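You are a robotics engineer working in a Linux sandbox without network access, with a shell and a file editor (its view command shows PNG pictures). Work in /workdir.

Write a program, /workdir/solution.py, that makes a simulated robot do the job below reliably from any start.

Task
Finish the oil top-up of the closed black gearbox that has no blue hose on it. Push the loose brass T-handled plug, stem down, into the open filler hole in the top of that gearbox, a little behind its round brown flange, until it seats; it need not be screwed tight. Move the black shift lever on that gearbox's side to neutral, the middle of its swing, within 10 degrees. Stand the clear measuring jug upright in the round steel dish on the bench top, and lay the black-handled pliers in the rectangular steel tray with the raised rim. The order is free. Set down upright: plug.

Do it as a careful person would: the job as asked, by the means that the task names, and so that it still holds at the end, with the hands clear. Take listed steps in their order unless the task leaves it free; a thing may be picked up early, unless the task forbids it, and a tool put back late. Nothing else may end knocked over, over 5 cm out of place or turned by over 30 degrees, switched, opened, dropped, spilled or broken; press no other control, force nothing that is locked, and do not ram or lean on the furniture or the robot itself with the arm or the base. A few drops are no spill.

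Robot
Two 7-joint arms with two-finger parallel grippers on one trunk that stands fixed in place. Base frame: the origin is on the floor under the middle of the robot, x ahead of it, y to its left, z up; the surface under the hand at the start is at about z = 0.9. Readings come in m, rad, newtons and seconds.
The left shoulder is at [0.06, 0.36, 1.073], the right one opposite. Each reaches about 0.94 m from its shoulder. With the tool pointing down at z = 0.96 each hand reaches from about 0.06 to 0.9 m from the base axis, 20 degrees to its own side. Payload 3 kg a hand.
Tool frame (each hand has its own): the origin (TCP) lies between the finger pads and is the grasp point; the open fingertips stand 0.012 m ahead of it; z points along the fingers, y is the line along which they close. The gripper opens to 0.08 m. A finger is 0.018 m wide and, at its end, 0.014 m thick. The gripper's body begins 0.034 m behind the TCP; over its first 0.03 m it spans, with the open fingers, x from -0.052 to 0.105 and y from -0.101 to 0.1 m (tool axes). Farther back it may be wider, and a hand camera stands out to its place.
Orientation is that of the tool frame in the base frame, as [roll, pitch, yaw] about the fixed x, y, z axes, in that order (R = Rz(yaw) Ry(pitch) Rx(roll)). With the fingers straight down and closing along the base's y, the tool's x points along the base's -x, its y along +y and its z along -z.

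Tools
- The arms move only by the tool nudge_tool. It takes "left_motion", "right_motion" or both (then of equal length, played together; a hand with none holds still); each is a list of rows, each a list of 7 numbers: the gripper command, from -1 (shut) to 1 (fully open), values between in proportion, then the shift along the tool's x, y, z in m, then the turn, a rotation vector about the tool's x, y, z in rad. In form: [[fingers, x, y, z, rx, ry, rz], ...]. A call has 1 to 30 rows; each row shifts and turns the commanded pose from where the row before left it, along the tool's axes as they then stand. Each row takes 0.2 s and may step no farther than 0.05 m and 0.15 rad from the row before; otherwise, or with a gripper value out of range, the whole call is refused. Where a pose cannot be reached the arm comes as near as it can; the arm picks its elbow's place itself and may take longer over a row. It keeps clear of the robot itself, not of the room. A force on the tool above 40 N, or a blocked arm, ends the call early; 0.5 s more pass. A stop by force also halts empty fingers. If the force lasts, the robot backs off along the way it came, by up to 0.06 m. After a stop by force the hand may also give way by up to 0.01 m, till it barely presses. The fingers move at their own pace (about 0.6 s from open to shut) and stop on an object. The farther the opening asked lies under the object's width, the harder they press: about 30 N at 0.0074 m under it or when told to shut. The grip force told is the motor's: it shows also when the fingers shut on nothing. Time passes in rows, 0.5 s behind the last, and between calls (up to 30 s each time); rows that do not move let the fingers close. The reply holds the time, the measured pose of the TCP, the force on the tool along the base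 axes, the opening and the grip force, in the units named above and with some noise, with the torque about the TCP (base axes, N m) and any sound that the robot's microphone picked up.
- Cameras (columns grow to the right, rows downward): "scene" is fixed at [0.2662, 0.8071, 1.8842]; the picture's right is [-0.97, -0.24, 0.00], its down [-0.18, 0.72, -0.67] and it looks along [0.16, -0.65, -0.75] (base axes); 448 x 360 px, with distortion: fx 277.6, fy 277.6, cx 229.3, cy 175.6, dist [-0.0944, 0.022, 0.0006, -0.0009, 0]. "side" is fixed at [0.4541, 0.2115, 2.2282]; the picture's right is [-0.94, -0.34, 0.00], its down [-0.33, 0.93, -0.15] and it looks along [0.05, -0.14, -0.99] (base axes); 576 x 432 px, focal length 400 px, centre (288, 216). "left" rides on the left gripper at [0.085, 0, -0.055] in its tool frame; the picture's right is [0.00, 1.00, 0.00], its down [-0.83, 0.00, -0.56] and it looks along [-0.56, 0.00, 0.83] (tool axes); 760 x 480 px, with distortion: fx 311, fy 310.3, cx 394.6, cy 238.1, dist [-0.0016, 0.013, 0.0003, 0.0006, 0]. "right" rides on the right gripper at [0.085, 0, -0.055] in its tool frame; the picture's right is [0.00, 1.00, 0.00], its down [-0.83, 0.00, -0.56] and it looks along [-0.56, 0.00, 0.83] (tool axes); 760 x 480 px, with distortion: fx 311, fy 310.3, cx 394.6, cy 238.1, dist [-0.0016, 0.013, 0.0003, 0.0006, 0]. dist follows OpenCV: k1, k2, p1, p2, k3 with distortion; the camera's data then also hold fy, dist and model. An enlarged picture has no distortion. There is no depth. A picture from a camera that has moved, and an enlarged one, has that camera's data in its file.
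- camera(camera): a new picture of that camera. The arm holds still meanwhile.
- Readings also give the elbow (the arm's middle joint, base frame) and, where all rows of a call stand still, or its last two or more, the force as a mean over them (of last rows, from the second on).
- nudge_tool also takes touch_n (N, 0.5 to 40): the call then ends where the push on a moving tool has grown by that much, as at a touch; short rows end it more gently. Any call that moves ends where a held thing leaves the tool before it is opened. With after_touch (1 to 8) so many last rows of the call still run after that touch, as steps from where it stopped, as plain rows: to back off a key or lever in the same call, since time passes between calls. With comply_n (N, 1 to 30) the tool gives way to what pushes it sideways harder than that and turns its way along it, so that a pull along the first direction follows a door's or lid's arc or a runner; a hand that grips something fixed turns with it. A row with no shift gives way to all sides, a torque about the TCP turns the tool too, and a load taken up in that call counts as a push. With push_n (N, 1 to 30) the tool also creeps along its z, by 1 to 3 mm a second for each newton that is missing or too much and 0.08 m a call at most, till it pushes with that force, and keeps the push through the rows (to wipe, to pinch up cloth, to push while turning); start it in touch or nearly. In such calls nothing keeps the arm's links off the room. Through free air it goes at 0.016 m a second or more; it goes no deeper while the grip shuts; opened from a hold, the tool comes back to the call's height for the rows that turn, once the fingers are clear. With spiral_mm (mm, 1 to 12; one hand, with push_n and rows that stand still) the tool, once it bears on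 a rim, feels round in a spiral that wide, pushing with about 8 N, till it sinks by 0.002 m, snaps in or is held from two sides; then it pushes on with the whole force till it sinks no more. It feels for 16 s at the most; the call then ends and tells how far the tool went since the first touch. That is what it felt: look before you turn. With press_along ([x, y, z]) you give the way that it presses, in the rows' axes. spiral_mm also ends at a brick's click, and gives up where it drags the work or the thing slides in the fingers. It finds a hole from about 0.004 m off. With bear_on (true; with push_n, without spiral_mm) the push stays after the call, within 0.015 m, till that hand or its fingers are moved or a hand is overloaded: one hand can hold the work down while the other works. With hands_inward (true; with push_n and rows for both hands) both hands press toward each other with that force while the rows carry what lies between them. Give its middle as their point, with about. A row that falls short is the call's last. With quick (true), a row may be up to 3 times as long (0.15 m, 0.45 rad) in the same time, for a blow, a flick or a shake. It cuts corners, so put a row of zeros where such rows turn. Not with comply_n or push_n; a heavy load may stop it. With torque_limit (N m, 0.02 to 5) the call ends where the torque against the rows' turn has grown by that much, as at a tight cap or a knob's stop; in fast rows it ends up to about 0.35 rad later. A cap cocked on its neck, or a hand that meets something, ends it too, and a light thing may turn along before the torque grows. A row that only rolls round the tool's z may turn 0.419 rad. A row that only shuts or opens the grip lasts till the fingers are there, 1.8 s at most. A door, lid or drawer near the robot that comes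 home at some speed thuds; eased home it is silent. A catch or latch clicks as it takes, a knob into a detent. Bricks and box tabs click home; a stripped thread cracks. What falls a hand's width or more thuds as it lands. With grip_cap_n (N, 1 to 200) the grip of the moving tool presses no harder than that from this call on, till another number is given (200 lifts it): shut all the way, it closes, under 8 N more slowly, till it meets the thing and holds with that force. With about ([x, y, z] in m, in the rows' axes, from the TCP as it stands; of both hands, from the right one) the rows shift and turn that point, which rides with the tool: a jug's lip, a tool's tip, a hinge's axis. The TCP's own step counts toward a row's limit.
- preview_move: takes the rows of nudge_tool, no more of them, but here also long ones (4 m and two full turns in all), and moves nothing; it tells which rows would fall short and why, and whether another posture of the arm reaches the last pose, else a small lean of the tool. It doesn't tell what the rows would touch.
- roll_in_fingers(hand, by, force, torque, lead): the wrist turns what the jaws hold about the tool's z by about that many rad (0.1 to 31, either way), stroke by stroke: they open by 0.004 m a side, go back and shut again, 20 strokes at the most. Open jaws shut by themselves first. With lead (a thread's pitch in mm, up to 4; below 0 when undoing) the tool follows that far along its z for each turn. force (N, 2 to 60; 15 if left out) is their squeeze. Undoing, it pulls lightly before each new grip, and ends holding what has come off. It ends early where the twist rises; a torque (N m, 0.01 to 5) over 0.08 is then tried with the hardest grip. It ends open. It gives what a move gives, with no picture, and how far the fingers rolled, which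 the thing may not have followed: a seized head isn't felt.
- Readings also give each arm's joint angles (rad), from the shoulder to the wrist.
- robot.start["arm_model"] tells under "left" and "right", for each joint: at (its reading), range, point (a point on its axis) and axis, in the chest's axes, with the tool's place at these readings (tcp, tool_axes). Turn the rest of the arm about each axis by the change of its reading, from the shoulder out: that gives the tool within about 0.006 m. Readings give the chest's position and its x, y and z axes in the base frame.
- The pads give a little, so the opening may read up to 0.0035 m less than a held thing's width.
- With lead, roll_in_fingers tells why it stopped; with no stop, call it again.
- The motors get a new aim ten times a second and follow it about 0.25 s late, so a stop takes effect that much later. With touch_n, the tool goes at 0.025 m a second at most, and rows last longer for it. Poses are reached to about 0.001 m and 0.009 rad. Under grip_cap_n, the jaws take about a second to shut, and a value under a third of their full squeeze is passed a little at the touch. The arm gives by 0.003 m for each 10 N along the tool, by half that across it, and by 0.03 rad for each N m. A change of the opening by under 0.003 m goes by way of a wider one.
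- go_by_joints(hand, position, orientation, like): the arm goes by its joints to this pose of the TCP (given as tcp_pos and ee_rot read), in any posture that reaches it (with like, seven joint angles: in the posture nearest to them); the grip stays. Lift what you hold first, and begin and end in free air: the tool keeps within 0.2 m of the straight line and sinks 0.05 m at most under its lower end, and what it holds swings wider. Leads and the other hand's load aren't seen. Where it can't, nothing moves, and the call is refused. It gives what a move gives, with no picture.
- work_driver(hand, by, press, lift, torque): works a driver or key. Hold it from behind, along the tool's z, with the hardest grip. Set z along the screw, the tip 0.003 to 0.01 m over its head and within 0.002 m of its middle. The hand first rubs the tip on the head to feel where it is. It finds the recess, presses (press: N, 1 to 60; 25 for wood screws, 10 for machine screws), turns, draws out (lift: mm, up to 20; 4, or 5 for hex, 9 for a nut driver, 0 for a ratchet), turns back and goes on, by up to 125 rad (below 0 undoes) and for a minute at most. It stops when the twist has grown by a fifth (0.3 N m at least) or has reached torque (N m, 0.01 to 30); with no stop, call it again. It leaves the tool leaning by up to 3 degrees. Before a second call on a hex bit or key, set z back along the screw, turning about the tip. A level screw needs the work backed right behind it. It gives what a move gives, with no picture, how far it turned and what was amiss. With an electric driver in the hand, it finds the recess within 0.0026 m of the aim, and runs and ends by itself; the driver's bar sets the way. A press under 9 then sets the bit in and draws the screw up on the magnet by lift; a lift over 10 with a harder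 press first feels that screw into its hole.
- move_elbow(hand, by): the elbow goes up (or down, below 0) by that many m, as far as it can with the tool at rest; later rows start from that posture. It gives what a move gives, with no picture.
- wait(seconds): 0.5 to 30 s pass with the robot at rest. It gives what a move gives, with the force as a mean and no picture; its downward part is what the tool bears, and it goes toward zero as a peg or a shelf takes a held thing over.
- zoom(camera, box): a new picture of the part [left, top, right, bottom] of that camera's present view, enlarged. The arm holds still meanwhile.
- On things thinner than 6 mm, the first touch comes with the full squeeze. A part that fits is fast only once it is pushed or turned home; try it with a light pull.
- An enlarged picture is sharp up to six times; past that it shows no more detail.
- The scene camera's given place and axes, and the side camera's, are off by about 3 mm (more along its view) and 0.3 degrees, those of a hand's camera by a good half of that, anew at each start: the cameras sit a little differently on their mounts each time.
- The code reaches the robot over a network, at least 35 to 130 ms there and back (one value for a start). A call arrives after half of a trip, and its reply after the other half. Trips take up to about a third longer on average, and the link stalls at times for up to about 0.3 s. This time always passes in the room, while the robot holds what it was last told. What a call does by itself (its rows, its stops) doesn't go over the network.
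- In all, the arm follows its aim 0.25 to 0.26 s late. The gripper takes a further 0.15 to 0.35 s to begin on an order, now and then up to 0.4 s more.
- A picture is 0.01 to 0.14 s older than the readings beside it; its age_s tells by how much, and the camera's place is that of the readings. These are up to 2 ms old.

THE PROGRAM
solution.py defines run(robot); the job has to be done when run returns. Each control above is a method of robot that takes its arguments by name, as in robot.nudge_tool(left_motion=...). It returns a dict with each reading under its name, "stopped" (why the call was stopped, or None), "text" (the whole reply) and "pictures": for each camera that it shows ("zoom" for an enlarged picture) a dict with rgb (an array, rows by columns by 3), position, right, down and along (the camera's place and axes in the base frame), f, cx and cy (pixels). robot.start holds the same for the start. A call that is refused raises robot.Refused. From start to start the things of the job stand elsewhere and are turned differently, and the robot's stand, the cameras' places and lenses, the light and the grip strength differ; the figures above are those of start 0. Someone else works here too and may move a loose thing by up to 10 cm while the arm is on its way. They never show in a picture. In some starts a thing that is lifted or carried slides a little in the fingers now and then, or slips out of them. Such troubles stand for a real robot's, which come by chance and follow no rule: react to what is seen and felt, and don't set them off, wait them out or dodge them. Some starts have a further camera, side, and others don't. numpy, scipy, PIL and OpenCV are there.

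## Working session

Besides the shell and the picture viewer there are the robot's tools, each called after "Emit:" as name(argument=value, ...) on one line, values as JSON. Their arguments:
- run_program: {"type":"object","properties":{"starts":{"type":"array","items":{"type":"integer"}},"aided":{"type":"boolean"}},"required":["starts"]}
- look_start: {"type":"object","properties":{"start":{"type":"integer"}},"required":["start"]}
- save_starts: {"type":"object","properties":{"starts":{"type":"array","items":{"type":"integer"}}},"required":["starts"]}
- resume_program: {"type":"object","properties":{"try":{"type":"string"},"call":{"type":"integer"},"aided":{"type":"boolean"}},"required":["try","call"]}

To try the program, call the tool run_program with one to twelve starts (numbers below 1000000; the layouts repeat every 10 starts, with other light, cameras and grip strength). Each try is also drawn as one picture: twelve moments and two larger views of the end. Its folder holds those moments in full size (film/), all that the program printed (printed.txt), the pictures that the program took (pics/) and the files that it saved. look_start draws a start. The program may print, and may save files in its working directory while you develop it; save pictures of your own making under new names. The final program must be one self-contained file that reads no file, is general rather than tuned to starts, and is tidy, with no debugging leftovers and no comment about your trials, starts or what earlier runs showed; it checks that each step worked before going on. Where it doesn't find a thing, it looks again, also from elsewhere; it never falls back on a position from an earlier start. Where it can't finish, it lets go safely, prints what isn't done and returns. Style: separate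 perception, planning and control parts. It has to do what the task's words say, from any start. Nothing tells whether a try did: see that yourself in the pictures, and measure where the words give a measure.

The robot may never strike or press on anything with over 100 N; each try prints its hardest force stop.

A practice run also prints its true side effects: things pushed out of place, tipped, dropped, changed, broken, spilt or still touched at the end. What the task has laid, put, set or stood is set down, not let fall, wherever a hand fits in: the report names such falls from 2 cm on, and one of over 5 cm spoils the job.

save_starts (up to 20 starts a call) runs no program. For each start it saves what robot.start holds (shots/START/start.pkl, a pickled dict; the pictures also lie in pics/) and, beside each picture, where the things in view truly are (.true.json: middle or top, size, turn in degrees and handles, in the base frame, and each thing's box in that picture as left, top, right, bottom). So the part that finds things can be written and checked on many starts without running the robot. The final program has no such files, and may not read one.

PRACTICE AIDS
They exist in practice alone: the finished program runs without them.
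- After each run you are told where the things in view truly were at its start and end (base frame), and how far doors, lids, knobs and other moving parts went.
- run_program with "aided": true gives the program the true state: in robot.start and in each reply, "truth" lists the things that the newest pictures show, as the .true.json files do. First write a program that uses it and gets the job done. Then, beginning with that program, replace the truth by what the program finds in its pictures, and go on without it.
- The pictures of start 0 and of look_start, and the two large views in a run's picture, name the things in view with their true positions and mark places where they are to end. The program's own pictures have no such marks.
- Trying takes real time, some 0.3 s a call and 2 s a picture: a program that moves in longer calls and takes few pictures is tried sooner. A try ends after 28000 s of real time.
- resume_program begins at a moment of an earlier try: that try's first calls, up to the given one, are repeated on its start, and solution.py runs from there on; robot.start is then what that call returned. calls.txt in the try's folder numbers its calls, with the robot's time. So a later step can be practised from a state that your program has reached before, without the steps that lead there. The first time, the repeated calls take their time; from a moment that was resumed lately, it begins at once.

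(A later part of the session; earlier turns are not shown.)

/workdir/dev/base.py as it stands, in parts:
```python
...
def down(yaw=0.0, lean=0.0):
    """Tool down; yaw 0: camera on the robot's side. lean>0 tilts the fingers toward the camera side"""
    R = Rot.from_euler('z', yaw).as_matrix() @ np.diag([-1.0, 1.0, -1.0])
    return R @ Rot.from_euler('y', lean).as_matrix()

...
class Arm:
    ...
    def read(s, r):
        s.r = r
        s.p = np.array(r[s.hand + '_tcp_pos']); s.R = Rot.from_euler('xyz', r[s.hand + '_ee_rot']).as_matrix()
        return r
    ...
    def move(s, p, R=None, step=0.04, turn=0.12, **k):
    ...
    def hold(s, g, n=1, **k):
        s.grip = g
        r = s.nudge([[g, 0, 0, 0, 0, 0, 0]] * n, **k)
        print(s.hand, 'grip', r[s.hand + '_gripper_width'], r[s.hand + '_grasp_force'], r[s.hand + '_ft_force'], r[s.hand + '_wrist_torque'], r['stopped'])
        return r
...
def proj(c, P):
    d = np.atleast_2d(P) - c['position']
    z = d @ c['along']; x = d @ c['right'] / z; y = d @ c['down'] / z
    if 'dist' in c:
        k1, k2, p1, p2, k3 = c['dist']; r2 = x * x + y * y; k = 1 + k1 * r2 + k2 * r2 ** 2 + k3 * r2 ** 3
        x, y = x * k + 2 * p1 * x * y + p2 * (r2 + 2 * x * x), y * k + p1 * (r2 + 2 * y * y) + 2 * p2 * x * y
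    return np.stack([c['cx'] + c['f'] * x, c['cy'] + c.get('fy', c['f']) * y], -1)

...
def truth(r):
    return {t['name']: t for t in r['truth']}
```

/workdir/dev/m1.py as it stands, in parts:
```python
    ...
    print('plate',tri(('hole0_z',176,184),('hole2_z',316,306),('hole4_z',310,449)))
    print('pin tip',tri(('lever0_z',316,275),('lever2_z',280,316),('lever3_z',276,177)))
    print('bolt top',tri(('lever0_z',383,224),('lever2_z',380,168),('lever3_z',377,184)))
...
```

Emit:
run_program(starts=[0], aided=true)

```text
start 0: the program ran to its end; ended at 160 s after 85 calls; force stops 0; side effects: none; picture: runs/006_start0/film.png
truly, at the start (base frame, m): oil filler plug middle [0.44, 0.15, 0.918], turned -90.0 degrees; bolted gearbox middle [0.686, 0.03, 1.065], turned 90.0 degrees; bolted shift lever middle [0.615, -0.068, 1.171], turned to 31.9 degrees (shut -32.0, open 32.0); measuring jug middle [0.402, -0.18, 0.972], turned -129.0 degrees; parts dish top [0.611, -0.368, 0.914], turned -177.0 degrees; circlip pliers middle [0.572, 0.369, 0.905], turned -90.0 degrees; drying tray top [0.4, 0.416, 0.901], turned 94.0 degrees; inner mounting bolt middle [0.7, -0.157, 1.148], turned to 0.0 degrees (shut 0.0, open 14283.0); bolted output coupling middle [0.52, 0.01, 1.112], turned to 0.0 degrees (shut 0.0, open 360.0); bolt shank middle [0.7, -0.12, 1.148], slid to 0.0 (shut 0.0, open 0.063); bolt shank middle [0.7, 0.206, 1.149], slid to 0.0 (shut 0.0, open 0.042); outer mounting bolt middle [0.7, 0.233, 1.149], turned to 0.0 degrees (shut 0.0, open 9474.0)
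truly, at the end (base frame, m): oil filler plug middle [0.44, 0.15, 0.918], turned -90.0 degrees; bolted gearbox middle [0.686, 0.03, 1.065], turned 90.0 degrees; bolted shift lever middle [0.615, -0.068, 1.171], turned to 31.9 degrees (shut -32.0, open 32.0); measuring jug middle [0.402, -0.18, 0.972], turned -129.0 degrees; parts dish top [0.611, -0.368, 0.914], turned -177.0 degrees; circlip pliers middle [0.578, 0.364, 0.905], turned -94.0 degrees; drying tray top [0.4, 0.416, 0.901], turned 94.0 degrees; pliers handle middle [0.549, 0.385, 0.906], turned to -0.0 degrees (shut 0.0, open 14.0); neutral switch middle [0.639, 0.303, 0.91], turned -135.0 degrees; breather middle [0.642, 0.283, 0.907], turned 39.0 degrees; pump drive gear middle [0.661, 0.354, 0.907], turned -96.0 degrees; washer middle [0.64, 0.262, 0.901], turned -90.0 degrees; pump ring gear middle [0.666, 0.354, 0.907], turned -95.0 degrees; cap nut middle [0.643, 0.248, 0.904], turned -90.0 degrees; nut middle [0.656, 0.259, 0.903], turned -80.0 degrees; shift arm middle [0.68, 0.27, 0.908], turned -109.0 degrees
truly, parts that move: bolted shift lever turns from -32 (shut) to 32 (open) degrees: 31.9 at the start, 31.9 to 31.9 on the way, 31.9 at the end; inner mounting bolt turns from 0 (shut) to 14283 (open) degrees: 0 at the start, 0 to 0 on the way, 0 at the end; bolted output coupling turns from 0 (shut) to 360 (open) degrees: 0 at the start, 0 to 0 on the way, 0 at the end; bolt shank slides from 0 (shut) to 63 (open) mm: 0 at the start, 0 to 0 on the way, 0 at the end; bolt shank slides from 0 (shut) to 42 (open) mm: 0 at the start, 0 to 0 on the way, 0 at the end; outer mounting bolt turns from 0 (shut) to 9474 (open) degrees: 0 at the start, 0 to 0 on the way, 0 at the end; pliers handle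 turns from 0 (shut) to 14 (open) degrees: -0 at the start, -0 to 14 on the way, -0 at the end
GRIP 0.388 0.5795 None 0.0098 29.9 F [-1.1 -0.9 -2.3] T [ 0.01 -0.05  0.01]
     {'centre': [0.572, 0.369, 0.905], 'yaw': -90.0, 'tilt': 0, 'foot_top_z': [0.898, 0.912]}
     {'centre': [0.572, 0.368, 0.945], 'yaw': -90.0, 'tilt': 0, 'foot_top_z': [0.938, 0.952]}
     {'centre': [0.572, 0.369, 0.945], 'yaw': -90.0, 'tilt': 0, 'foot_top_z': [0.938, 0.952]}
     {'centre': [0.573, 0.368, 0.905], 'yaw': -90.0, 'tilt': 0, 'foot_top_z': [0.898, 0.912]}
GRIP 0.385 0.5375 None 0.009 29.7 F [-0.4 -1.  -0.6] T [-0.02  0.07  0.  ]
     {'centre': [0.573, 0.37, 0.905], 'yaw': -87.0, 'tilt': 0, 'foot_top_z': [0.898, 0.912]}
     {'centre': [0.572, 0.368, 0.944], 'yaw': -89.0, 'tilt': 0, 'foot_top_z': [0.937, 0.951]}
     {'centre': [0.573, 0.368, 0.943], 'yaw': -89.0, 'tilt': 0, 'foot_top_z': [0.936, 0.951]}
     {'centre': [0.572, 0.368, 0.905], 'yaw': -89.0, 'tilt': 0, 'foot_top_z': [0.898, 0.912]}
GRIP 0.418 0.5625 None 0.0405 25.1 F [-0.2 -0.4 -2.3] T [ 0.02 -0.03 -0.05]
     {'centre': [0.57, 0.367, 0.905], 'yaw': -79.0, 'tilt': 0, 'foot_top_z': [0.898, 0.913]}
     {'centre': [0.571, 0.366, 0.945], 'yaw': -79.0, 'tilt': 0, 'foot_top_z': [0.938, 0.952]}
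     {'centre': [0.569, 0.364, 0.946], 'yaw': -79.0, 'tilt': 0, 'foot_top_z': [0.938, 0.953]}
     {'centre': [0.573, 0.366, 0.905], 'yaw': -88.0, 'tilt': 0, 'foot_top_z': [0.898, 0.912]}
GRIP 0.38 0.5575 None 0.0354 29.8 F [-0.6 -2.2 -1.2] T [0.   0.04 0.03]
     {'centre': [0.567, 0.366, 0.905], 'yaw': -79.0, 'tilt': 0, 'foot_top_z': [0.898, 0.913]}
     {'centre': [0.568, 0.365, 0.945], 'yaw': -79.0, 'tilt': 0, 'foot_top_z': [0.937, 0.952]}
     {'centre': [0.569, 0.366, 0.946], 'yaw': -79.0, 'tilt': 1, 'foot_top_z': [0.938, 0.953]}
     {'centre': [0.573, 0.365, 0.905], 'yaw': -89.0, 'tilt': 0, 'foot_top_z': [0.898, 0.912]}
GRIP 0.328 0.5545 None 0.0172 30.2 F [-0.5 -0.3  0.8] T [ 0.02 -0.05 -0.01]
     {'centre': [0.574, 0.365, 0.905], 'yaw': -90.0, 'tilt': 0, 'foot_top_z': [0.898, 0.912]}
     {'centre': [0.577, 0.362, 0.934], 'yaw': -94.0, 'tilt': 19, 'foot_top_z': [0.898, 0.969]}
     {'centre': [0.577, 0.36, 0.933], 'yaw': -94.0, 'tilt': 18, 'foot_top_z': [0.898, 0.967]}
     {'centre': [0.578, 0.364, 0.905], 'yaw': -94.0, 'tilt': 0, 'foot_top_z': [0.898, 0.912]}
```

```bash
cd /workdir; cat > dev/m3.py <<'E'
import sys,io,contextlib; sys.path.insert(0,'dev')
with contextlib.redirect_stdout(io.StringIO()):
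    from m1 import *
import cv2
def ortho(n,o,a,b,la,lb,res):
    c=D[n]; A,B=np.meshgrid(np.arange(*la,res),np.arange(*lb,res),indexing='ij')
    P=np.array(o)+A[...,None]*np.array(a)+B[...,None]*np.array(b)-c['position']
    z=P@c['along']; u=c['cx']+c['f']*(P@c['right'])/z; v=c['cy']+c['f']*(P@c['down'])/z
    im=cv2.remap(np.ascontiguousarray(c['rgb'][...,::-1]),u.astype('f4'),v.astype('f4'),cv2.INTER_CUBIC)
    im=(255*(im/255)**.7).astype('u1'); g=im.copy()
    for x in np.arange(*la,0.01):
        r=int(round((x-la[0])/res)); cv2.line(g,(0,r),(2000,r),(0,200,0),1); cv2.putText(im,'%.0f'%(x*1e3),(0,r+12),0,.4,(0,255,0))
    for y in np.arange(*lb,0.01):
        r=int(round((y-lb[0])/res)); cv2.line(g,(r,0),(r,2000),(0,200,0),1); cv2.putText(im,'%.0f'%(y*1e3),(r,im.shape[0]-4),0,.35,(0,255,0))
    return cv2.addWeighted(im,.7,g,.3,0)
H=[0.617,0.0465,1.194]
a=ortho('lever0_z',[H[0],H[1],1.187],[1,0,0],[0,1,0],(-0.04,0.03),(-0.1,0.03),0.0002)
b=ortho('hole0_z',[H[0],H[1],1.187],[1,0,0],[0,1,0],(-0.04,0.03),(-0.1,0.03),0.0002)
jy=np.radians(-129); e=[np.cos(jy),np.sin(jy),0]
c=ortho('jug2_z',[0.410,-0.1685,0.9],[0,0,-1],e,(-0.16,0.01),(-0.09,0.12),0.000324)
d=ortho('jug1_z',[0.410,-0.1685,1.045],[-e[1],e[0],0],e,(-0.08,0.09),(-0.09,0.12),0.000324)
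W=min(x.shape[1] for x in(a,b,c,d))
cv2.imwrite('v/a.png',np.vstack([np.hstack([a[:,:W],b[:,:W]]),np.hstack([c[:,:W],d[:,:W]])]))
print(tri(('lever0_z',655,132),('lever1_z',640,10)))
for uv in [(657,132),(668,458),(700,140),(722,300),(618,290),(690,455)]: print(pl('lever0_z',*uv,1,0.01), pl('lever0_z',*uv,0,0.525))
for uv in [(205,30),(205,212),(186,120),(243,120)]: print(pl('hole3_z',*uv,1,0.01))
E
python3 dev/m3.py
```

```text
(array([ 0.5168, -0.025 ,  1.0652]), [np.float64(0.5), np.float64(0.5)])
[0.5035 0.01   1.0241] [ 0.525  -0.0472  1.0919]
[0.5265 0.01   1.1749] [0.525  0.015  1.1716]
[0.4875 0.01   1.0291] [ 0.525  -0.0767  1.1303]
[0.4968 0.01   1.1122] [ 0.525  -0.0605  1.1739]
[0.5313 0.01   1.1074] [0.525  0.0327 1.0871]
[0.5197 0.01   1.1739] [ 0.525  -0.0066  1.1848]
[0.5069 0.01   1.051 ]
[0.5107 0.01   1.1667]
[0.4971 0.01   1.1092]
[0.5322 0.01   1.1093]
```

View /workdir/v/a.png

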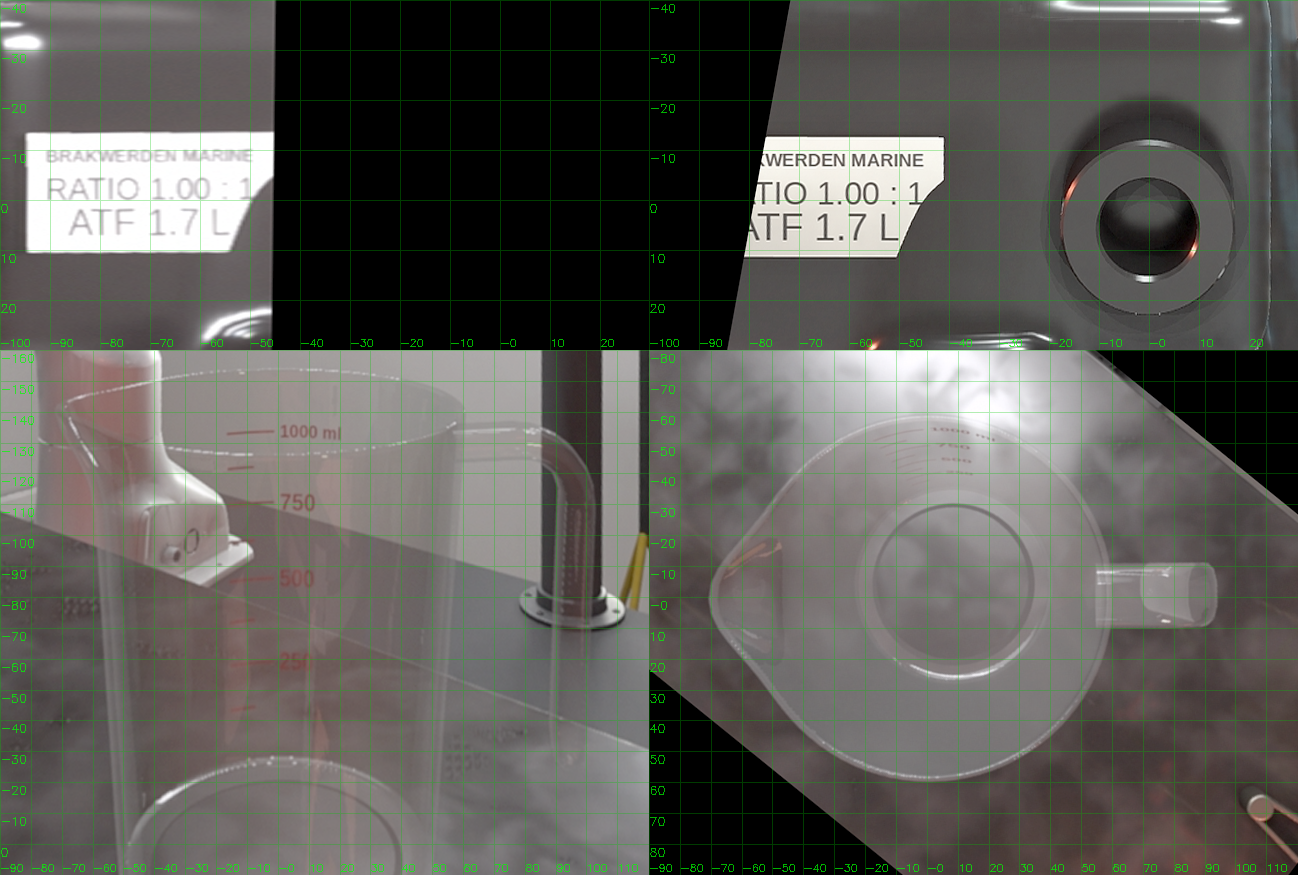

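```bash
cd /workdir; sed -i "s/^        print(s.hand, 'move'.*/        if r['stopped'] and 'as was asked' not in r['stopped']: log('STOP', s.hand, np.round(s.p, 3), r['stopped'][:150])\n        if 'heard' in r['text']: log('heard', [l for l in r['text'].split('\\\\n') if 'heard' in l], r['t'])/; s/^        print(s.hand, 'grip'.*//; s/^    print('zoom'.*//" dev/base.py
cat >> dev/base.py <<'E'
def log(*a):
    with open('log.txt', 'a') as f: print(*a, file=f)
E
cat > dev/e6.py <<'E'
def G(w): return float(np.clip(w / 0.04 - 1, -1, 1))
T = {}
def see(robot, A, n, tag, held=False):
    r = A.read(robot.camera(camera=A.hand)); new = truth(r)
    if n not in new: log(tag, n, 'not seen', r[A.hand + '_gripper_width']); return
    t = new[n]; d = np.subtract(t['centre'], T[n]['centre']); T.update(new)
    if held: log(tag, n, 'inhand', np.round(1e3 * A.R.T @ (t['centre'] - A.p)), t['yaw'], t['tilt'], 'w', r[A.hand + '_gripper_width'], r[A.hand + '_grasp_force'], 'z', t['foot_top_z'])
    elif tag == 'end': log(tag, n, t['centre'], t['yaw'], t['tilt'])
    elif np.linalg.norm(d) > 0.003: log(tag, n, 'MOVED', d.round(3), t['yaw'], t['tilt'], 'hand', A.p.round(3), 't', r['t'])
def run(robot):
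    T.update(truth(robot.start))
    L, Rr = Arm(robot, 'left'), Arm(robot, 'right')
    piv = np.array(T['bolted shift lever']['pivot']); hole = piv + [0.006, 0.1005, 0.028]
    Rr.move([0.36, -0.35, 1.35])
    L.grip = G(0.045); n = 'oil filler plug'
    for hh in (0.25, 0.15, 0.08, 0.04):
        p = np.array([*T[n]['centre'][:2], 0.9205]); R = down(np.radians(T[n]['yaw']))
        L.move(p + [0, 0, hh], R); see(robot, L, n, f'h{hh}')
    L.move(p, touch_n=4); L.hold(-1); L.move(p + [0, 0, 0.03], step=0.01); see(robot, L, n, 'lift', 1)
    L.move([p[0] - 0.02, p[1] + 0.02, 1.27]); see(robot, L, n, 'up', 1); h = hole + [0, 0, 0.0205]
    L.move(h + [0, 0, 0.03]); see(robot, L, n, 'over', 1)
    if L.r['left_gripper_width'] > 0.005:
        h[:2] -= (T[n]['centre'] - L.p)[:2]; L.move(h + [0, 0, 0.008]); L.move(h + [0, 0, -0.012], step=0.003, touch_n=8)
    L.hold(G(0.04)); L.move(h + [0, 0, 0.07]); see(robot, L, n, 'end')
    n = 'circlip pliers'; L.grip = G(0.026); L.move([0.5, T[n]['centre'][1], 1.28])
    for hh in (0.25, 0.15, 0.08, 0.03):
        yaw = np.radians(T[n]['yaw']); Rz = Rot.from_euler('z', yaw + np.pi / 2).as_matrix()
        p = np.array([*T[n]['centre'][:2], 0.914]) + Rz @ [0.0075, 0.019, 0]; R = down(yaw - np.radians(25))
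        L.move(p + [0, 0, hh], R); see(robot, L, n, f'h{hh}')
    L.move(p, touch_n=4); L.hold(-1); L.move(p + [0, 0, 0.06], step=0.01); see(robot, L, n, 'lift', 1)
    tr = np.array(T['drying tray']['top']); ty = np.radians(T['drying tray']['yaw']); y2 = (ty + 0.5) % np.pi - np.pi - 0.5
    q = np.array([tr[0], tr[1], 0.93]) + Rot.from_euler('z', y2 + np.pi / 2).as_matrix() @ [0.017, 0.019, 0]
    L.move(q + [0, 0, 0.045], down(y2 - np.radians(25)), step=0.02); see(robot, L, n, 'over', 1); L.move(q - [0, 0, 0.03], step=0.004, touch_n=3)
    L.hold(G(0.026)); L.move(q + [0, 0, 0.15]); see(robot, L, n, 'end'); L.move([0.36, 0.4, 1.3], down())
    n = 'measuring jug'; Rr.grip = G(0.05)
    if n not in T: T.update(truth(robot.camera(camera='right')))
    for hh in (0.25, 0.15, 0.08, 0.04):
        jy = np.radians(T[n]['yaw']); ax = np.array(T[n]['centre']) - 0.0145 * np.array([np.cos(jy), np.sin(jy), 0])
        best = min(((abs(((jy + s * np.pi / 2) + np.pi / 2 + np.pi) % (2 * np.pi) - np.pi), s) for s in (1, -1)))
        th = jy + best[1] * np.pi / 2; rad = np.array([np.cos(th), np.sin(th), 0]); yaw = (th + np.pi / 2 + np.pi) % (2 * np.pi) - np.pi
        R = Rot.from_rotvec(np.cross([0, 0, 1], rad) * 0.08).as_matrix() @ down(yaw)
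        p = np.array([ax[0], ax[1], 1.027]) + rad * 0.0572
        Rr.move(p + [0, 0, hh], R); see(robot, Rr, n, f'h{hh}')
    Rr.move(p, touch_n=3); Rr.hold(-1); Rr.move(p + [0, 0, 0.07], step=0.01); see(robot, Rr, n, 'lift', 1)
    d = np.array(T['parts dish']['top']); q = np.array([d[0], d[1], 1.041]) + rad * 0.0572
    Rr.move(q + [0, 0, 0.055], step=0.02); see(robot, Rr, n, 'over', 1)
    Rr.move(q + [0, 0, -0.02], step=0.004, touch_n=3)
    Rr.hold(G(0.04)); Rr.move(q + [0, 0, 0.08], step=0.02); see(robot, Rr, n, 'end')
E
cat dev/base.py dev/e6.py > solution.py
```

```text
(no output)
```

Emit:
run_program(starts=[1,2,3,4,5,6,7,8,9,10,11,12], aided=true)

```text
start 1: the program crashed; ended at 5 s after 3 calls; force stops 0; side effects: none; picture: runs/007_start1/film.png
truly, at the start (base frame, m): oil filler plug middle [0.39, 0.1, 0.918], turned -90.0 degrees; bolted gearbox middle [0.636, -0.02, 1.065], turned 90.0 degrees; bolted shift lever middle [0.565, -0.118, 1.171], turned to 31.9 degrees (shut -32.0, open 32.0); measuring jug middle [0.27, -0.122, 0.972], turned -90.0 degrees; parts dish top [0.62, -0.314, 0.914], turned -57.0 degrees; circlip pliers middle [0.522, 0.319, 0.905], turned -90.0 degrees; drying tray top [0.336, 0.28, 0.901], turned 15.0 degrees; outer mounting bolt middle [0.65, 0.183, 1.149], turned to 0.0 degrees (shut 0.0, open 9474.0); bolt shank middle [0.65, 0.157, 1.149], slid to 0.0 (shut 0.0, open 0.042); bolted output coupling middle [0.47, -0.04, 1.112], turned to 0.0 degrees (shut 0.0, open 360.0); clutch spring middle [0.812, 0.247, 1.189], turned -82.0 degrees; clutch spring middle [0.8, 0.337, 1.195], turned -82.0 degrees; clutch spring middle [0.815, 0.225, 1.165], turned -82.0 degrees; clutch spring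 middle [0.796, 0.363, 1.174], turned -82.0 degrees
truly, at the end (base frame, m): oil filler plug middle [0.39, 0.1, 0.918], turned -90.0 degrees; bolted gearbox middle [0.636, -0.02, 1.065], turned 90.0 degrees; bolted shift lever middle [0.565, -0.118, 1.171], turned to 31.9 degrees (shut -32.0, open 32.0); measuring jug middle [0.27, -0.122, 0.972], turned -90.0 degrees; parts dish top [0.62, -0.314, 0.914], turned -57.0 degrees; circlip pliers middle [0.522, 0.319, 0.905], turned -90.0 degrees; drying tray top [0.336, 0.28, 0.901], turned 15.0 degrees; bolted output coupling middle [0.47, -0.04, 1.112], turned to 0.0 degrees (shut 0.0, open 360.0); bolt shank middle [0.65, 0.157, 1.149], slid to 0.0 (shut 0.0, open 0.042); outer mounting bolt middle [0.65, 0.183, 1.149], turned to 0.0 degrees (shut 0.0, open 9474.0); drying tray middle [0.336, 0.28, 0.909], turned 15.0 degrees; cap nut middle [0.593, 0.198, 0.904], turned -90.0 degrees; breather middle [0.592, 0.233, 0.907], turned 37.0 degrees; nut middle [0.606, 0.209, 0.903], turned -80.0 degrees; neutral switch middle [0.589, 0.253, 0.91], turned -135.0 degrees; pliers handle middle [0.492, 0.337, 0.906], turned to -0.0 degrees (shut 0.0, open 14.0)
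truly, parts that move: bolted shift lever turns from -32 (shut) to 32 (open) degrees: 31.9 at the start, 31.9 to 31.9 on the way, 31.9 at the end; outer mounting bolt turns from 0 (shut) to 9474 (open) degrees: 0 at the start, 0 to 0 on the way, 0 at the end; bolt shank slides from 0 (shut) to 42 (open) mm: 0 at the start, 0 to 0 on the way, 0 at the end; bolted output coupling turns from 0 (shut) to 360 (open) degrees: 0 at the start, 0 to 0 on the way, 0 at the end; inner mounting bolt turns from 0 (shut) to 14283 (open) degrees: 0 at the start, 0 to 0 on the way, 0 at the end; bolt shank slides from 0 (shut) to 63 (open) mm: 0 at the start, 0 to 0 on the way, 0 at the end; pliers handle turns from 0 (shut) to 14 (open) degrees: -0 at the start, -0 to -0 on the way, -0 at the end
Traceback (most recent call last):
  File "solution.py", line 97, in run
    L.move(p + [0, 0, hh], R); see(robot, L, n, f'h{hh}')
                               ~~~^^^^^^^^^^^^^^^^^^^^^^^
  File "solution.py", line 83, in see
    r = A.read(robot.camera(camera=A.hand)); new = truth(r)
  File "solution.py", line 19, in read
    s.p = np.array(r[s.hand + '_tcp_pos']); s.R = Rot.from_euler('xyz', r[s.hand + '_ee_rot']).as_matrix()
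                   ~^^^^^^^^^^^^^^^^^^^^^
KeyError: 'left_tcp_pos'

start 2: the program crashed; ended at 6 s after 3 calls; force stops 0; side effects: none; picture: runs/007_start2/film.png
truly, at the start (base frame, m): oil filler plug middle [0.44, 0.2, 0.918], turned -90.0 degrees; bolted gearbox middle [0.686, 0.08, 1.065], turned 90.0 degrees; bolted shift lever middle [0.615, -0.018, 1.171], turned to 31.9 degrees (shut -32.0, open 32.0); measuring jug middle [0.35, -0.194, 0.972], turned -8.0 degrees; parts dish top [0.672, -0.245, 0.914], turned 101.0 degrees; circlip pliers middle [0.572, 0.419, 0.905], turned -90.0 degrees; drying tray top [0.373, 0.48, 0.901], turned -7.0 degrees; bolted output coupling middle [0.52, 0.06, 1.112], turned to 0.0 degrees (shut 0.0, open 360.0)
truly, at the end (base frame, m): oil filler plug middle [0.44, 0.2, 0.918], turned -90.0 degrees; bolted gearbox middle [0.686, 0.08, 1.065], turned 90.0 degrees; bolted shift lever middle [0.615, -0.018, 1.171], turned to 31.9 degrees (shut -32.0, open 32.0); measuring jug middle [0.35, -0.194, 0.972], turned -8.0 degrees; parts dish top [0.672, -0.245, 0.914], turned 101.0 degrees; circlip pliers middle [0.572, 0.419, 0.905], turned -90.0 degrees; drying tray top [0.373, 0.48, 0.901], turned -7.0 degrees; bolted output coupling middle [0.52, 0.06, 1.112], turned to 0.0 degrees (shut 0.0, open 360.0); bolt shank middle [0.7, 0.256, 1.149], slid to 0.0 (shut 0.0, open 0.042); outer mounting bolt middle [0.7, 0.283, 1.149], turned to 0.0 degrees (shut 0.0, open 9474.0); cap nut middle [0.643, 0.298, 0.904], turned -90.0 degrees; washer middle [0.64, 0.312, 0.901], turned -90.0 degrees; breather middle [0.642, 0.333, 0.907], turned 37.0 degrees; nut middle [0.656, 0.309, 0.903],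 turned -80.0 degrees; neutral switch middle [0.639, 0.353, 0.91], turned -135.0 degrees; pliers handle middle [0.542, 0.437, 0.906], turned to -0.0 degrees (shut 0.0, open 14.0)
truly, parts that move: bolted shift lever turns from -32 (shut) to 32 (open) degrees: 31.9 at the start, 31.9 to 31.9 on the way, 31.9 at the end; bolted output coupling turns from 0 (shut) to 360 (open) degrees: 0 at the start, 0 to 0 on the way, 0 at the end; bolt shank slides from 0 (shut) to 42 (open) mm: 0 at the start, 0 to 0 on the way, 0 at the end; outer mounting bolt turns from 0 (shut) to 9474 (open) degrees: 0 at the start, 0 to 0 on the way, 0 at the end; pliers handle turns from 0 (shut) to 14 (open) degrees: -0 at the start, -0 to -0 on the way, -0 at the end; bolt shank slides from 0 (shut) to 63 (open) mm: 0 at the start, 0 to 0 on the way, 0 at the end
Traceback (most recent call last):
  File "solution.py", line 97, in run
    L.move(p + [0, 0, hh], R); see(robot, L, n, f'h{hh}')
                               ~~~^^^^^^^^^^^^^^^^^^^^^^^
  File "solution.py", line 83, in see
    r = A.read(robot.camera(camera=A.hand)); new = truth(r)
  File "solution.py", line 19, in read
    s.p = np.array(r[s.hand + '_tcp_pos']); s.R = Rot.from_euler('xyz', r[s.hand + '_ee_rot']).as_matrix()
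                   ~^^^^^^^^^^^^^^^^^^^^^
KeyError: 'left_tcp_pos'

start 3: the program crashed; ended at 5 s after 3 calls; force stops 0; side effects: none; picture: runs/007_start3/film.png
truly, at the start (base frame, m): oil filler plug middle [0.44, 0.0, 0.918], turned -90.0 degrees; bolted gearbox middle [0.686, -0.12, 1.065], turned 90.0 degrees; bolted shift lever middle [0.615, -0.217, 1.171], turned to 31.9 degrees (shut -32.0, open 32.0); measuring jug middle [0.372, -0.318, 0.972], turned 71.0 degrees; parts dish top [0.623, -0.459, 0.914], turned -153.0 degrees; circlip pliers middle [0.571, 0.219, 0.905], turned -90.0 degrees; drying tray top [0.42, 0.194, 0.901], turned -83.0 degrees; bolted output coupling middle [0.52, -0.14, 1.112], turned to 0.0 degrees (shut 0.0, open 360.0); bolt shank middle [0.7, -0.27, 1.148], slid to 0.0 (shut 0.0, open 0.063); inner mounting bolt middle [0.7, -0.307, 1.148], turned to 0.0 degrees (shut 0.0, open 14283.0)
truly, at the end (base frame, m): oil filler plug middle [0.44, 0.0, 0.918], turned -90.0 degrees; bolted gearbox middle [0.686, -0.12, 1.065], turned 90.0 degrees; bolted shift lever middle [0.615, -0.217, 1.171], turned to 31.9 degrees (shut -32.0, open 32.0); measuring jug middle [0.372, -0.318, 0.972], turned 71.0 degrees; parts dish top [0.623, -0.459, 0.914], turned -153.0 degrees; circlip pliers middle [0.571, 0.219, 0.905], turned -90.0 degrees; drying tray top [0.42, 0.194, 0.901], turned -83.0 degrees; bolted output coupling middle [0.52, -0.14, 1.112], turned to 0.0 degrees (shut 0.0, open 360.0); bolt shank middle [0.7, 0.057, 1.149], slid to 0.0 (shut 0.0, open 0.042); outer mounting bolt middle [0.7, 0.083, 1.149], turned to 0.0 degrees (shut 0.0, open 9474.0); drying tray middle [0.42, 0.194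, 0.909], turned -83.0 degrees; cap nut middle [0.643, 0.098, 0.904], turned -90.0 degrees; washer middle [0.64, 0.112, 0.901], turned -90.0 degrees; breather middle [0.642, 0.133, 0.907], turned 37.0 degrees; nut middle [0.656, 0.109, 0.903], turned -80.0 degrees; neutral switch middle [0.639, 0.154, 0.91], turned -135.0 degrees
truly, parts that move: bolted shift lever turns from -32 (shut) to 32 (open) degrees: 31.9 at the start, 31.9 to 31.9 on the way, 31.9 at the end; bolted output coupling turns from 0 (shut) to 360 (open) degrees: 0 at the start, 0 to 0 on the way, 0 at the end; bolt shank slides from 0 (shut) to 63 (open) mm: 0 at the start, 0 to 0 on the way, 0 at the end; inner mounting bolt turns from 0 (shut) to 14283 (open) degrees: 0 at the start, 0 to 0 on the way, 0 at the end; bolt shank slides from 0 (shut) to 42 (open) mm: 0 at the start, 0 to 0 on the way, 0 at the end; outer mounting bolt turns from 0 (shut) to 9474 (open) degrees: 0 at the start, 0 to 0 on the way, 0 at the end; pliers handle turns from 0 (shut) to 14 (open) degrees: -0 at the start, -0 to -0 on the way, -0 at the end
Traceback (most recent call last):
  File "solution.py", line 97, in run
    L.move(p + [0, 0, hh], R); see(robot, L, n, f'h{hh}')
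                               ~~~^^^^^^^^^^^^^^^^^^^^^^^
  File "solution.py", line 83, in see
    r = A.read(robot.camera(camera=A.hand)); new = truth(r)
  File "solution.py", line 19, in read
    s.p = np.array(r[s.hand + '_tcp_pos']); s.R = Rot.from_euler('xyz', r[s.hand + '_ee_rot']).as_matrix()
                   ~^^^^^^^^^^^^^^^^^^^^^
KeyError: 'left_tcp_pos'

start 4: the program crashed; ended at 5 s after 3 calls; force stops 0; side effects: none; picture: runs/007_start4/film.png
truly, at the start (base frame, m): oil filler plug middle [0.39, 0.15, 0.918], turned -90.0 degrees; bolted gearbox middle [0.636, 0.03, 1.065], turned 90.0 degrees; bolted shift lever middle [0.565, -0.068, 1.171], turned to 31.9 degrees (shut -32.0, open 32.0); measuring jug middle [0.291, -0.18, 0.972], turned -3.0 degrees; parts dish top [0.549, -0.299, 0.914], turned 85.0 degrees; circlip pliers middle [0.522, 0.369, 0.905], turned -90.0 degrees; drying tray top [0.347, 0.283, 0.901], turned -176.0 degrees; inner mounting bolt middle [0.65, -0.157, 1.148], turned to 0.0 degrees (shut 0.0, open 14283.0); bolt shank middle [0.65, -0.12, 1.148], slid to 0.0 (shut 0.0, open 0.063); bolted output coupling middle [0.47, 0.01, 1.112], turned to 0.0 degrees (shut 0.0, open 360.0)
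truly, at the end (base frame, m): oil filler plug middle [0.39, 0.15, 0.918], turned -90.0 degrees; bolted gearbox middle [0.636, 0.03, 1.065], turned 90.0 degrees; bolted shift lever middle [0.565, -0.068, 1.171], turned to 31.9 degrees (shut -32.0, open 32.0); measuring jug middle [0.291, -0.18, 0.972], turned -3.0 degrees; parts dish top [0.549, -0.299, 0.914], turned 85.0 degrees; circlip pliers middle [0.522, 0.369, 0.905], turned -90.0 degrees; drying tray top [0.347, 0.283, 0.901], turned -176.0 degrees; bolted output coupling middle [0.47, 0.01, 1.112], turned to 0.0 degrees (shut 0.0, open 360.0); bolt shank middle [0.65, 0.207, 1.149], slid to 0.0 (shut 0.0, open 0.042); outer mounting bolt middle [0.65, 0.233, 1.149], turned to 0.0 degrees (shut 0.0, open 9474.0); drying tray middle [0.347, 0.283, 0.909], turned -176.0 degrees; cap nut middle [0.593, 0.248, 0.904], turned -90.0 degrees; washer middle [0.59, 0.262, 0.901], turned -90.0 degrees; breather middle [0.592, 0.283, 0.907], turned 37.0 degrees; nut middle [0.606, 0.259, 0.903], turned -80.0 degrees; neutral switch middle [0.589, 0.303, 0.91], turned -135.0 degrees
truly, parts that move: bolted shift lever turns from -32 (shut) to 32 (open) degrees: 31.9 at the start, 31.9 to 31.9 on the way, 31.9 at the end; inner mounting bolt turns from 0 (shut) to 14283 (open) degrees: 0 at the start, 0 to 0 on the way, 0 at the end; bolt shank slides from 0 (shut) to 63 (open) mm: 0 at the start, 0 to 0 on the way, 0 at the end; bolted output coupling turns from 0 (shut) to 360 (open) degrees: 0 at the start, 0 to 0 on the way, 0 at the end; bolt shank slides from 0 (shut) to 42 (open) mm: 0 at the start, 0 to 0 on the way, 0 at the end; outer mounting bolt turns from 0 (shut) to 9474 (open) degrees: 0 at the start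, 0 to 0 on the way, 0 at the end
Traceback (most recent call last):
  File "solution.py", line 97, in run
    L.move(p + [0, 0, hh], R); see(robot, L, n, f'h{hh}')
                               ~~~^^^^^^^^^^^^^^^^^^^^^^^
  File "solution.py", line 83, in see
    r = A.read(robot.camera(camera=A.hand)); new = truth(r)
  File "solution.py", line 19, in read
    s.p = np.array(r[s.hand + '_tcp_pos']); s.R = Rot.from_euler('xyz', r[s.hand + '_ee_rot']).as_matrix()
                   ~^^^^^^^^^^^^^^^^^^^^^
KeyError: 'left_tcp_pos'

start 5: the program crashed; ended at 6 s after 3 calls; force stops 0; side effects: none; picture: runs/007_start5/film.png
truly, at the start (base frame, m): oil filler plug middle [0.44, 0.2, 0.918], turned -90.0 degrees; bolted gearbox middle [0.686, 0.08, 1.065], turned 90.0 degrees; bolted shift lever middle [0.615, -0.017, 1.171], turned to 31.9 degrees (shut -32.0, open 32.0); measuring jug middle [0.44, -0.122, 0.972], turned 98.0 degrees; parts dish top [0.665, -0.194, 0.914], turned -163.0 degrees; circlip pliers middle [0.571, 0.419, 0.905], turned -90.0 degrees; drying tray top [0.41, 0.505, 0.901], turned 96.0 degrees; bolted output coupling middle [0.52, 0.06, 1.112], turned to 0.0 degrees (shut 0.0, open 360.0)
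truly, at the end (base frame, m): oil filler plug middle [0.44, 0.2, 0.918], turned -90.0 degrees; bolted gearbox middle [0.686, 0.08, 1.065], turned 90.0 degrees; bolted shift lever middle [0.615, -0.017, 1.171], turned to 31.9 degrees (shut -32.0, open 32.0); measuring jug middle [0.44, -0.122, 0.972], turned 98.0 degrees; parts dish top [0.665, -0.194, 0.914], turned -163.0 degrees; circlip pliers middle [0.571, 0.419, 0.905], turned -90.0 degrees; drying tray top [0.41, 0.505, 0.901], turned 96.0 degrees; bolted output coupling middle [0.52, 0.06, 1.112], turned to 0.0 degrees (shut 0.0, open 360.0); bolt shank middle [0.7, 0.257, 1.149], slid to 0.0 (shut 0.0, open 0.042); outer mounting bolt middle [0.7, 0.283, 1.149], turned to 0.0 degrees (shut 0.0, open 9474.0); cap nut middle [0.643, 0.298, 0.904], turned -90.0 degrees; breather middle [0.642, 0.333, 0.907], turned 37.0 degrees; nut middle [0.656, 0.309, 0.903], turned -80.0 degrees; neutral switch middle [0.639, 0.354, 0.91], turned -135.0 degrees; pliers handle middle [0.541, 0.438, 0.906], turned to -0.0 degrees (shut 0.0, open 14.0); bolt shank middle [0.7, -0.07, 1.148], slid to 0.0 (shut 0.0, open 0.063)
truly, parts that move: bolted shift lever turns from -32 (shut) to 32 (open) degrees: 31.9 at the start, 31.9 to 31.9 on the way, 31.9 at the end; bolted output coupling turns from 0 (shut) to 360 (open) degrees: 0 at the start, 0 to 0 on the way, 0 at the end; bolt shank slides from 0 (shut) to 42 (open) mm: 0 at the start, 0 to 0 on the way, 0 at the end; outer mounting bolt turns from 0 (shut) to 9474 (open) degrees: 0 at the start, 0 to 0 on the way, 0 at the end; pliers handle turns from 0 (shut) to 14 (open) degrees: -0 at the start, -0 to -0 on the way, -0 at the end; bolt shank slides from 0 (shut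) to 63 (open) mm: 0 at the start, 0 to 0 on the way, 0 at the end
Traceback (most recent call last):
  File "solution.py", line 97, in run
    L.move(p + [0, 0, hh], R); see(robot, L, n, f'h{hh}')
                               ~~~^^^^^^^^^^^^^^^^^^^^^^^
  File "solution.py", line 83, in see
    r = A.read(robot.camera(camera=A.hand)); new = truth(r)
  File "solution.py", line 19, in read
    s.p = np.array(r[s.hand + '_tcp_pos']); s.R = Rot.from_euler('xyz', r[s.hand + '_ee_rot']).as_matrix()
                   ~^^^^^^^^^^^^^^^^^^^^^
KeyError: 'left_tcp_pos'

start 6: the program crashed; ended at 5 s after 3 calls; force stops 0; side effects: none; picture: runs/007_start6/film.png
truly, at the start (base frame, m): oil filler plug middle [0.39, 0.15, 0.918], turned -90.0 degrees; bolted gearbox middle [0.636, 0.03, 1.065], turned 90.0 degrees; bolted shift lever middle [0.565, -0.067, 1.171], turned to 31.9 degrees (shut -32.0, open 32.0); measuring jug middle [0.338, -0.207, 0.972], turned -91.0 degrees; parts dish top [0.53, -0.348, 0.914], turned 157.0 degrees; circlip pliers middle [0.521, 0.369, 0.905], turned -90.0 degrees; drying tray top [0.345, 0.454, 0.901], turned 89.0 degrees; bolted output coupling middle [0.47, 0.01, 1.112], turned to 0.0 degrees (shut 0.0, open 360.0); bolt shank middle [0.65, 0.207, 1.149], slid to 0.0 (shut 0.0, open 0.042); outer mounting bolt middle [0.65, 0.233, 1.149], turned to 0.0 degrees (shut 0.0, open 9474.0); bolt shank middle [0.65, -0.12, 1.148], slid to 0.0 (shut 0.0, open 0.063); inner mounting bolt middle [0.65, -0.157, 1.148], turned to 0.0 degrees (shut 0.0, open 14283.0); clutch spring middle [0.812, 0.297, 1.189], turned -82.0 degrees; clutch spring middle [0.815, 0.275, 1.165], turned -82.0 degrees; clutch spring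 middle [0.799, 0.387, 1.195], turned -82.0 degrees
truly, at the end (base frame, m): oil filler plug middle [0.39, 0.15, 0.918], turned -90.0 degrees; bolted gearbox middle [0.636, 0.03, 1.065], turned 90.0 degrees; bolted shift lever middle [0.565, -0.067, 1.171], turned to 31.9 degrees (shut -32.0, open 32.0); measuring jug middle [0.338, -0.207, 0.972], turned -91.0 degrees; parts dish top [0.53, -0.348, 0.914], turned 157.0 degrees; circlip pliers middle [0.521, 0.369, 0.905], turned -90.0 degrees; drying tray top [0.345, 0.454, 0.901], turned 89.0 degrees; bolted output coupling middle [0.47, 0.01, 1.112], turned to 0.0 degrees (shut 0.0, open 360.0); bolt shank middle [0.65, 0.207, 1.149], slid to 0.0 (shut 0.0, open 0.042); outer mounting bolt middle [0.65, 0.233, 1.149], turned to 0.0 degrees (shut 0.0, open 9474.0); cap nut middle [0.593, 0.248, 0.904], turned -90.0 degrees; breather middle [0.592, 0.283, 0.907], turned 37.0 degrees; neutral switch middle [0.589, 0.304, 0.91], turned -135.0 degrees; pliers handle middle [0.491, 0.388, 0.906], turned to -0.0 degrees (shut 0.0, open 14.0); bolt shank middle [0.65, -0.12, 1.148], slid to 0.0 (shut 0.0, open 0.063); shift arm middle [0.63, 0.271, 0.908], turned -109.0 degrees
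truly, parts that move: bolted shift lever turns from -32 (shut) to 32 (open) degrees: 31.9 at the start, 31.9 to 31.9 on the way, 31.9 at the end; bolted output coupling turns from 0 (shut) to 360 (open) degrees: 0 at the start, 0 to 0 on the way, 0 at the end; bolt shank slides from 0 (shut) to 42 (open) mm: 0 at the start, 0 to 0 on the way, 0 at the end; outer mounting bolt turns from 0 (shut) to 9474 (open) degrees: 0 at the start, 0 to 0 on the way, 0 at the end; bolt shank slides from 0 (shut) to 63 (open) mm: 0 at the start, 0 to 0 on the way, 0 at the end; inner mounting bolt turns from 0 (shut) to 14283 (open) degrees: 0 at the start, 0 to 0 on the way, 0 at the end; pliers handle turns from 0 (shut) to 14 (open) degrees: -0 at the start, -0 to -0 on the way, -0 at the end
Traceback (most recent call last):
  File "solution.py", line 97, in run
    L.move(p + [0, 0, hh], R); see(robot, L, n, f'h{hh}')
                               ~~~^^^^^^^^^^^^^^^^^^^^^^^
  File "solution.py", line 83, in see
    r = A.read(robot.camera(camera=A.hand)); new = truth(r)
  File "solution.py", line 19, in read
    s.p = np.array(r[s.hand + '_tcp_pos']); s.R = Rot.from_euler('xyz', r[s.hand + '_ee_rot']).as_matrix()
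                   ~^^^^^^^^^^^^^^^^^^^^^
KeyError: 'left_tcp_pos'

start 7: the program crashed; ended at 5 s after 3 calls; force stops 0; side effects: none; picture: runs/007_start7/film.png
truly, at the start (base frame, m): oil filler plug middle [0.44, 0.0, 0.918], turned -90.0 degrees; bolted gearbox middle [0.686, -0.12, 1.065], turned 90.0 degrees; bolted shift lever middle [0.615, -0.218, 1.171], turned to 31.9 degrees (shut -32.0, open 32.0); measuring jug middle [0.444, -0.181, 0.972], turned -77.0 degrees; parts dish top [0.651, -0.411, 0.914], turned 127.0 degrees; circlip pliers middle [0.572, 0.219, 0.905], turned -90.0 degrees; drying tray top [0.383, 0.43, 0.901], turned 116.0 degrees; bolted output coupling middle [0.52, -0.14, 1.112], turned to 0.0 degrees (shut 0.0, open 360.0); bolt shank middle [0.7, -0.27, 1.148], slid to 0.0 (shut 0.0, open 0.063); inner mounting bolt middle [0.7, -0.307, 1.148], turned to 0.0 degrees (shut 0.0, open 14283.0)
truly, at the end (base frame, m): oil filler plug middle [0.44, 0.0, 0.918], turned -90.0 degrees; bolted gearbox middle [0.686, -0.12, 1.065], turned 90.0 degrees; bolted shift lever middle [0.615, -0.218, 1.171], turned to 31.9 degrees (shut -32.0, open 32.0); measuring jug middle [0.444, -0.181, 0.972], turned -77.0 degrees; parts dish top [0.651, -0.411, 0.914], turned 127.0 degrees; circlip pliers middle [0.572, 0.219, 0.905], turned -90.0 degrees; drying tray top [0.383, 0.43, 0.901], turned 116.0 degrees; bolted output coupling middle [0.52, -0.14, 1.112], turned to 0.0 degrees (shut 0.0, open 360.0); bolt shank middle [0.7, 0.056, 1.149], slid to 0.0 (shut 0.0, open 0.042); outer mounting bolt middle [0.7, 0.083, 1.149], turned to 0.0 degrees (shut 0.0, open 9474.0); cap nut middle [0.643, 0.098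, 0.904], turned -90.0 degrees; washer middle [0.64, 0.112, 0.901], turned -90.0 degrees; breather middle [0.642, 0.133, 0.907], turned 37.0 degrees; nut middle [0.656, 0.109, 0.903], turned -80.0 degrees; neutral switch middle [0.639, 0.153, 0.91], turned -135.0 degrees; pliers handle middle [0.542, 0.237, 0.906], turned to -0.0 degrees (shut 0.0, open 14.0)
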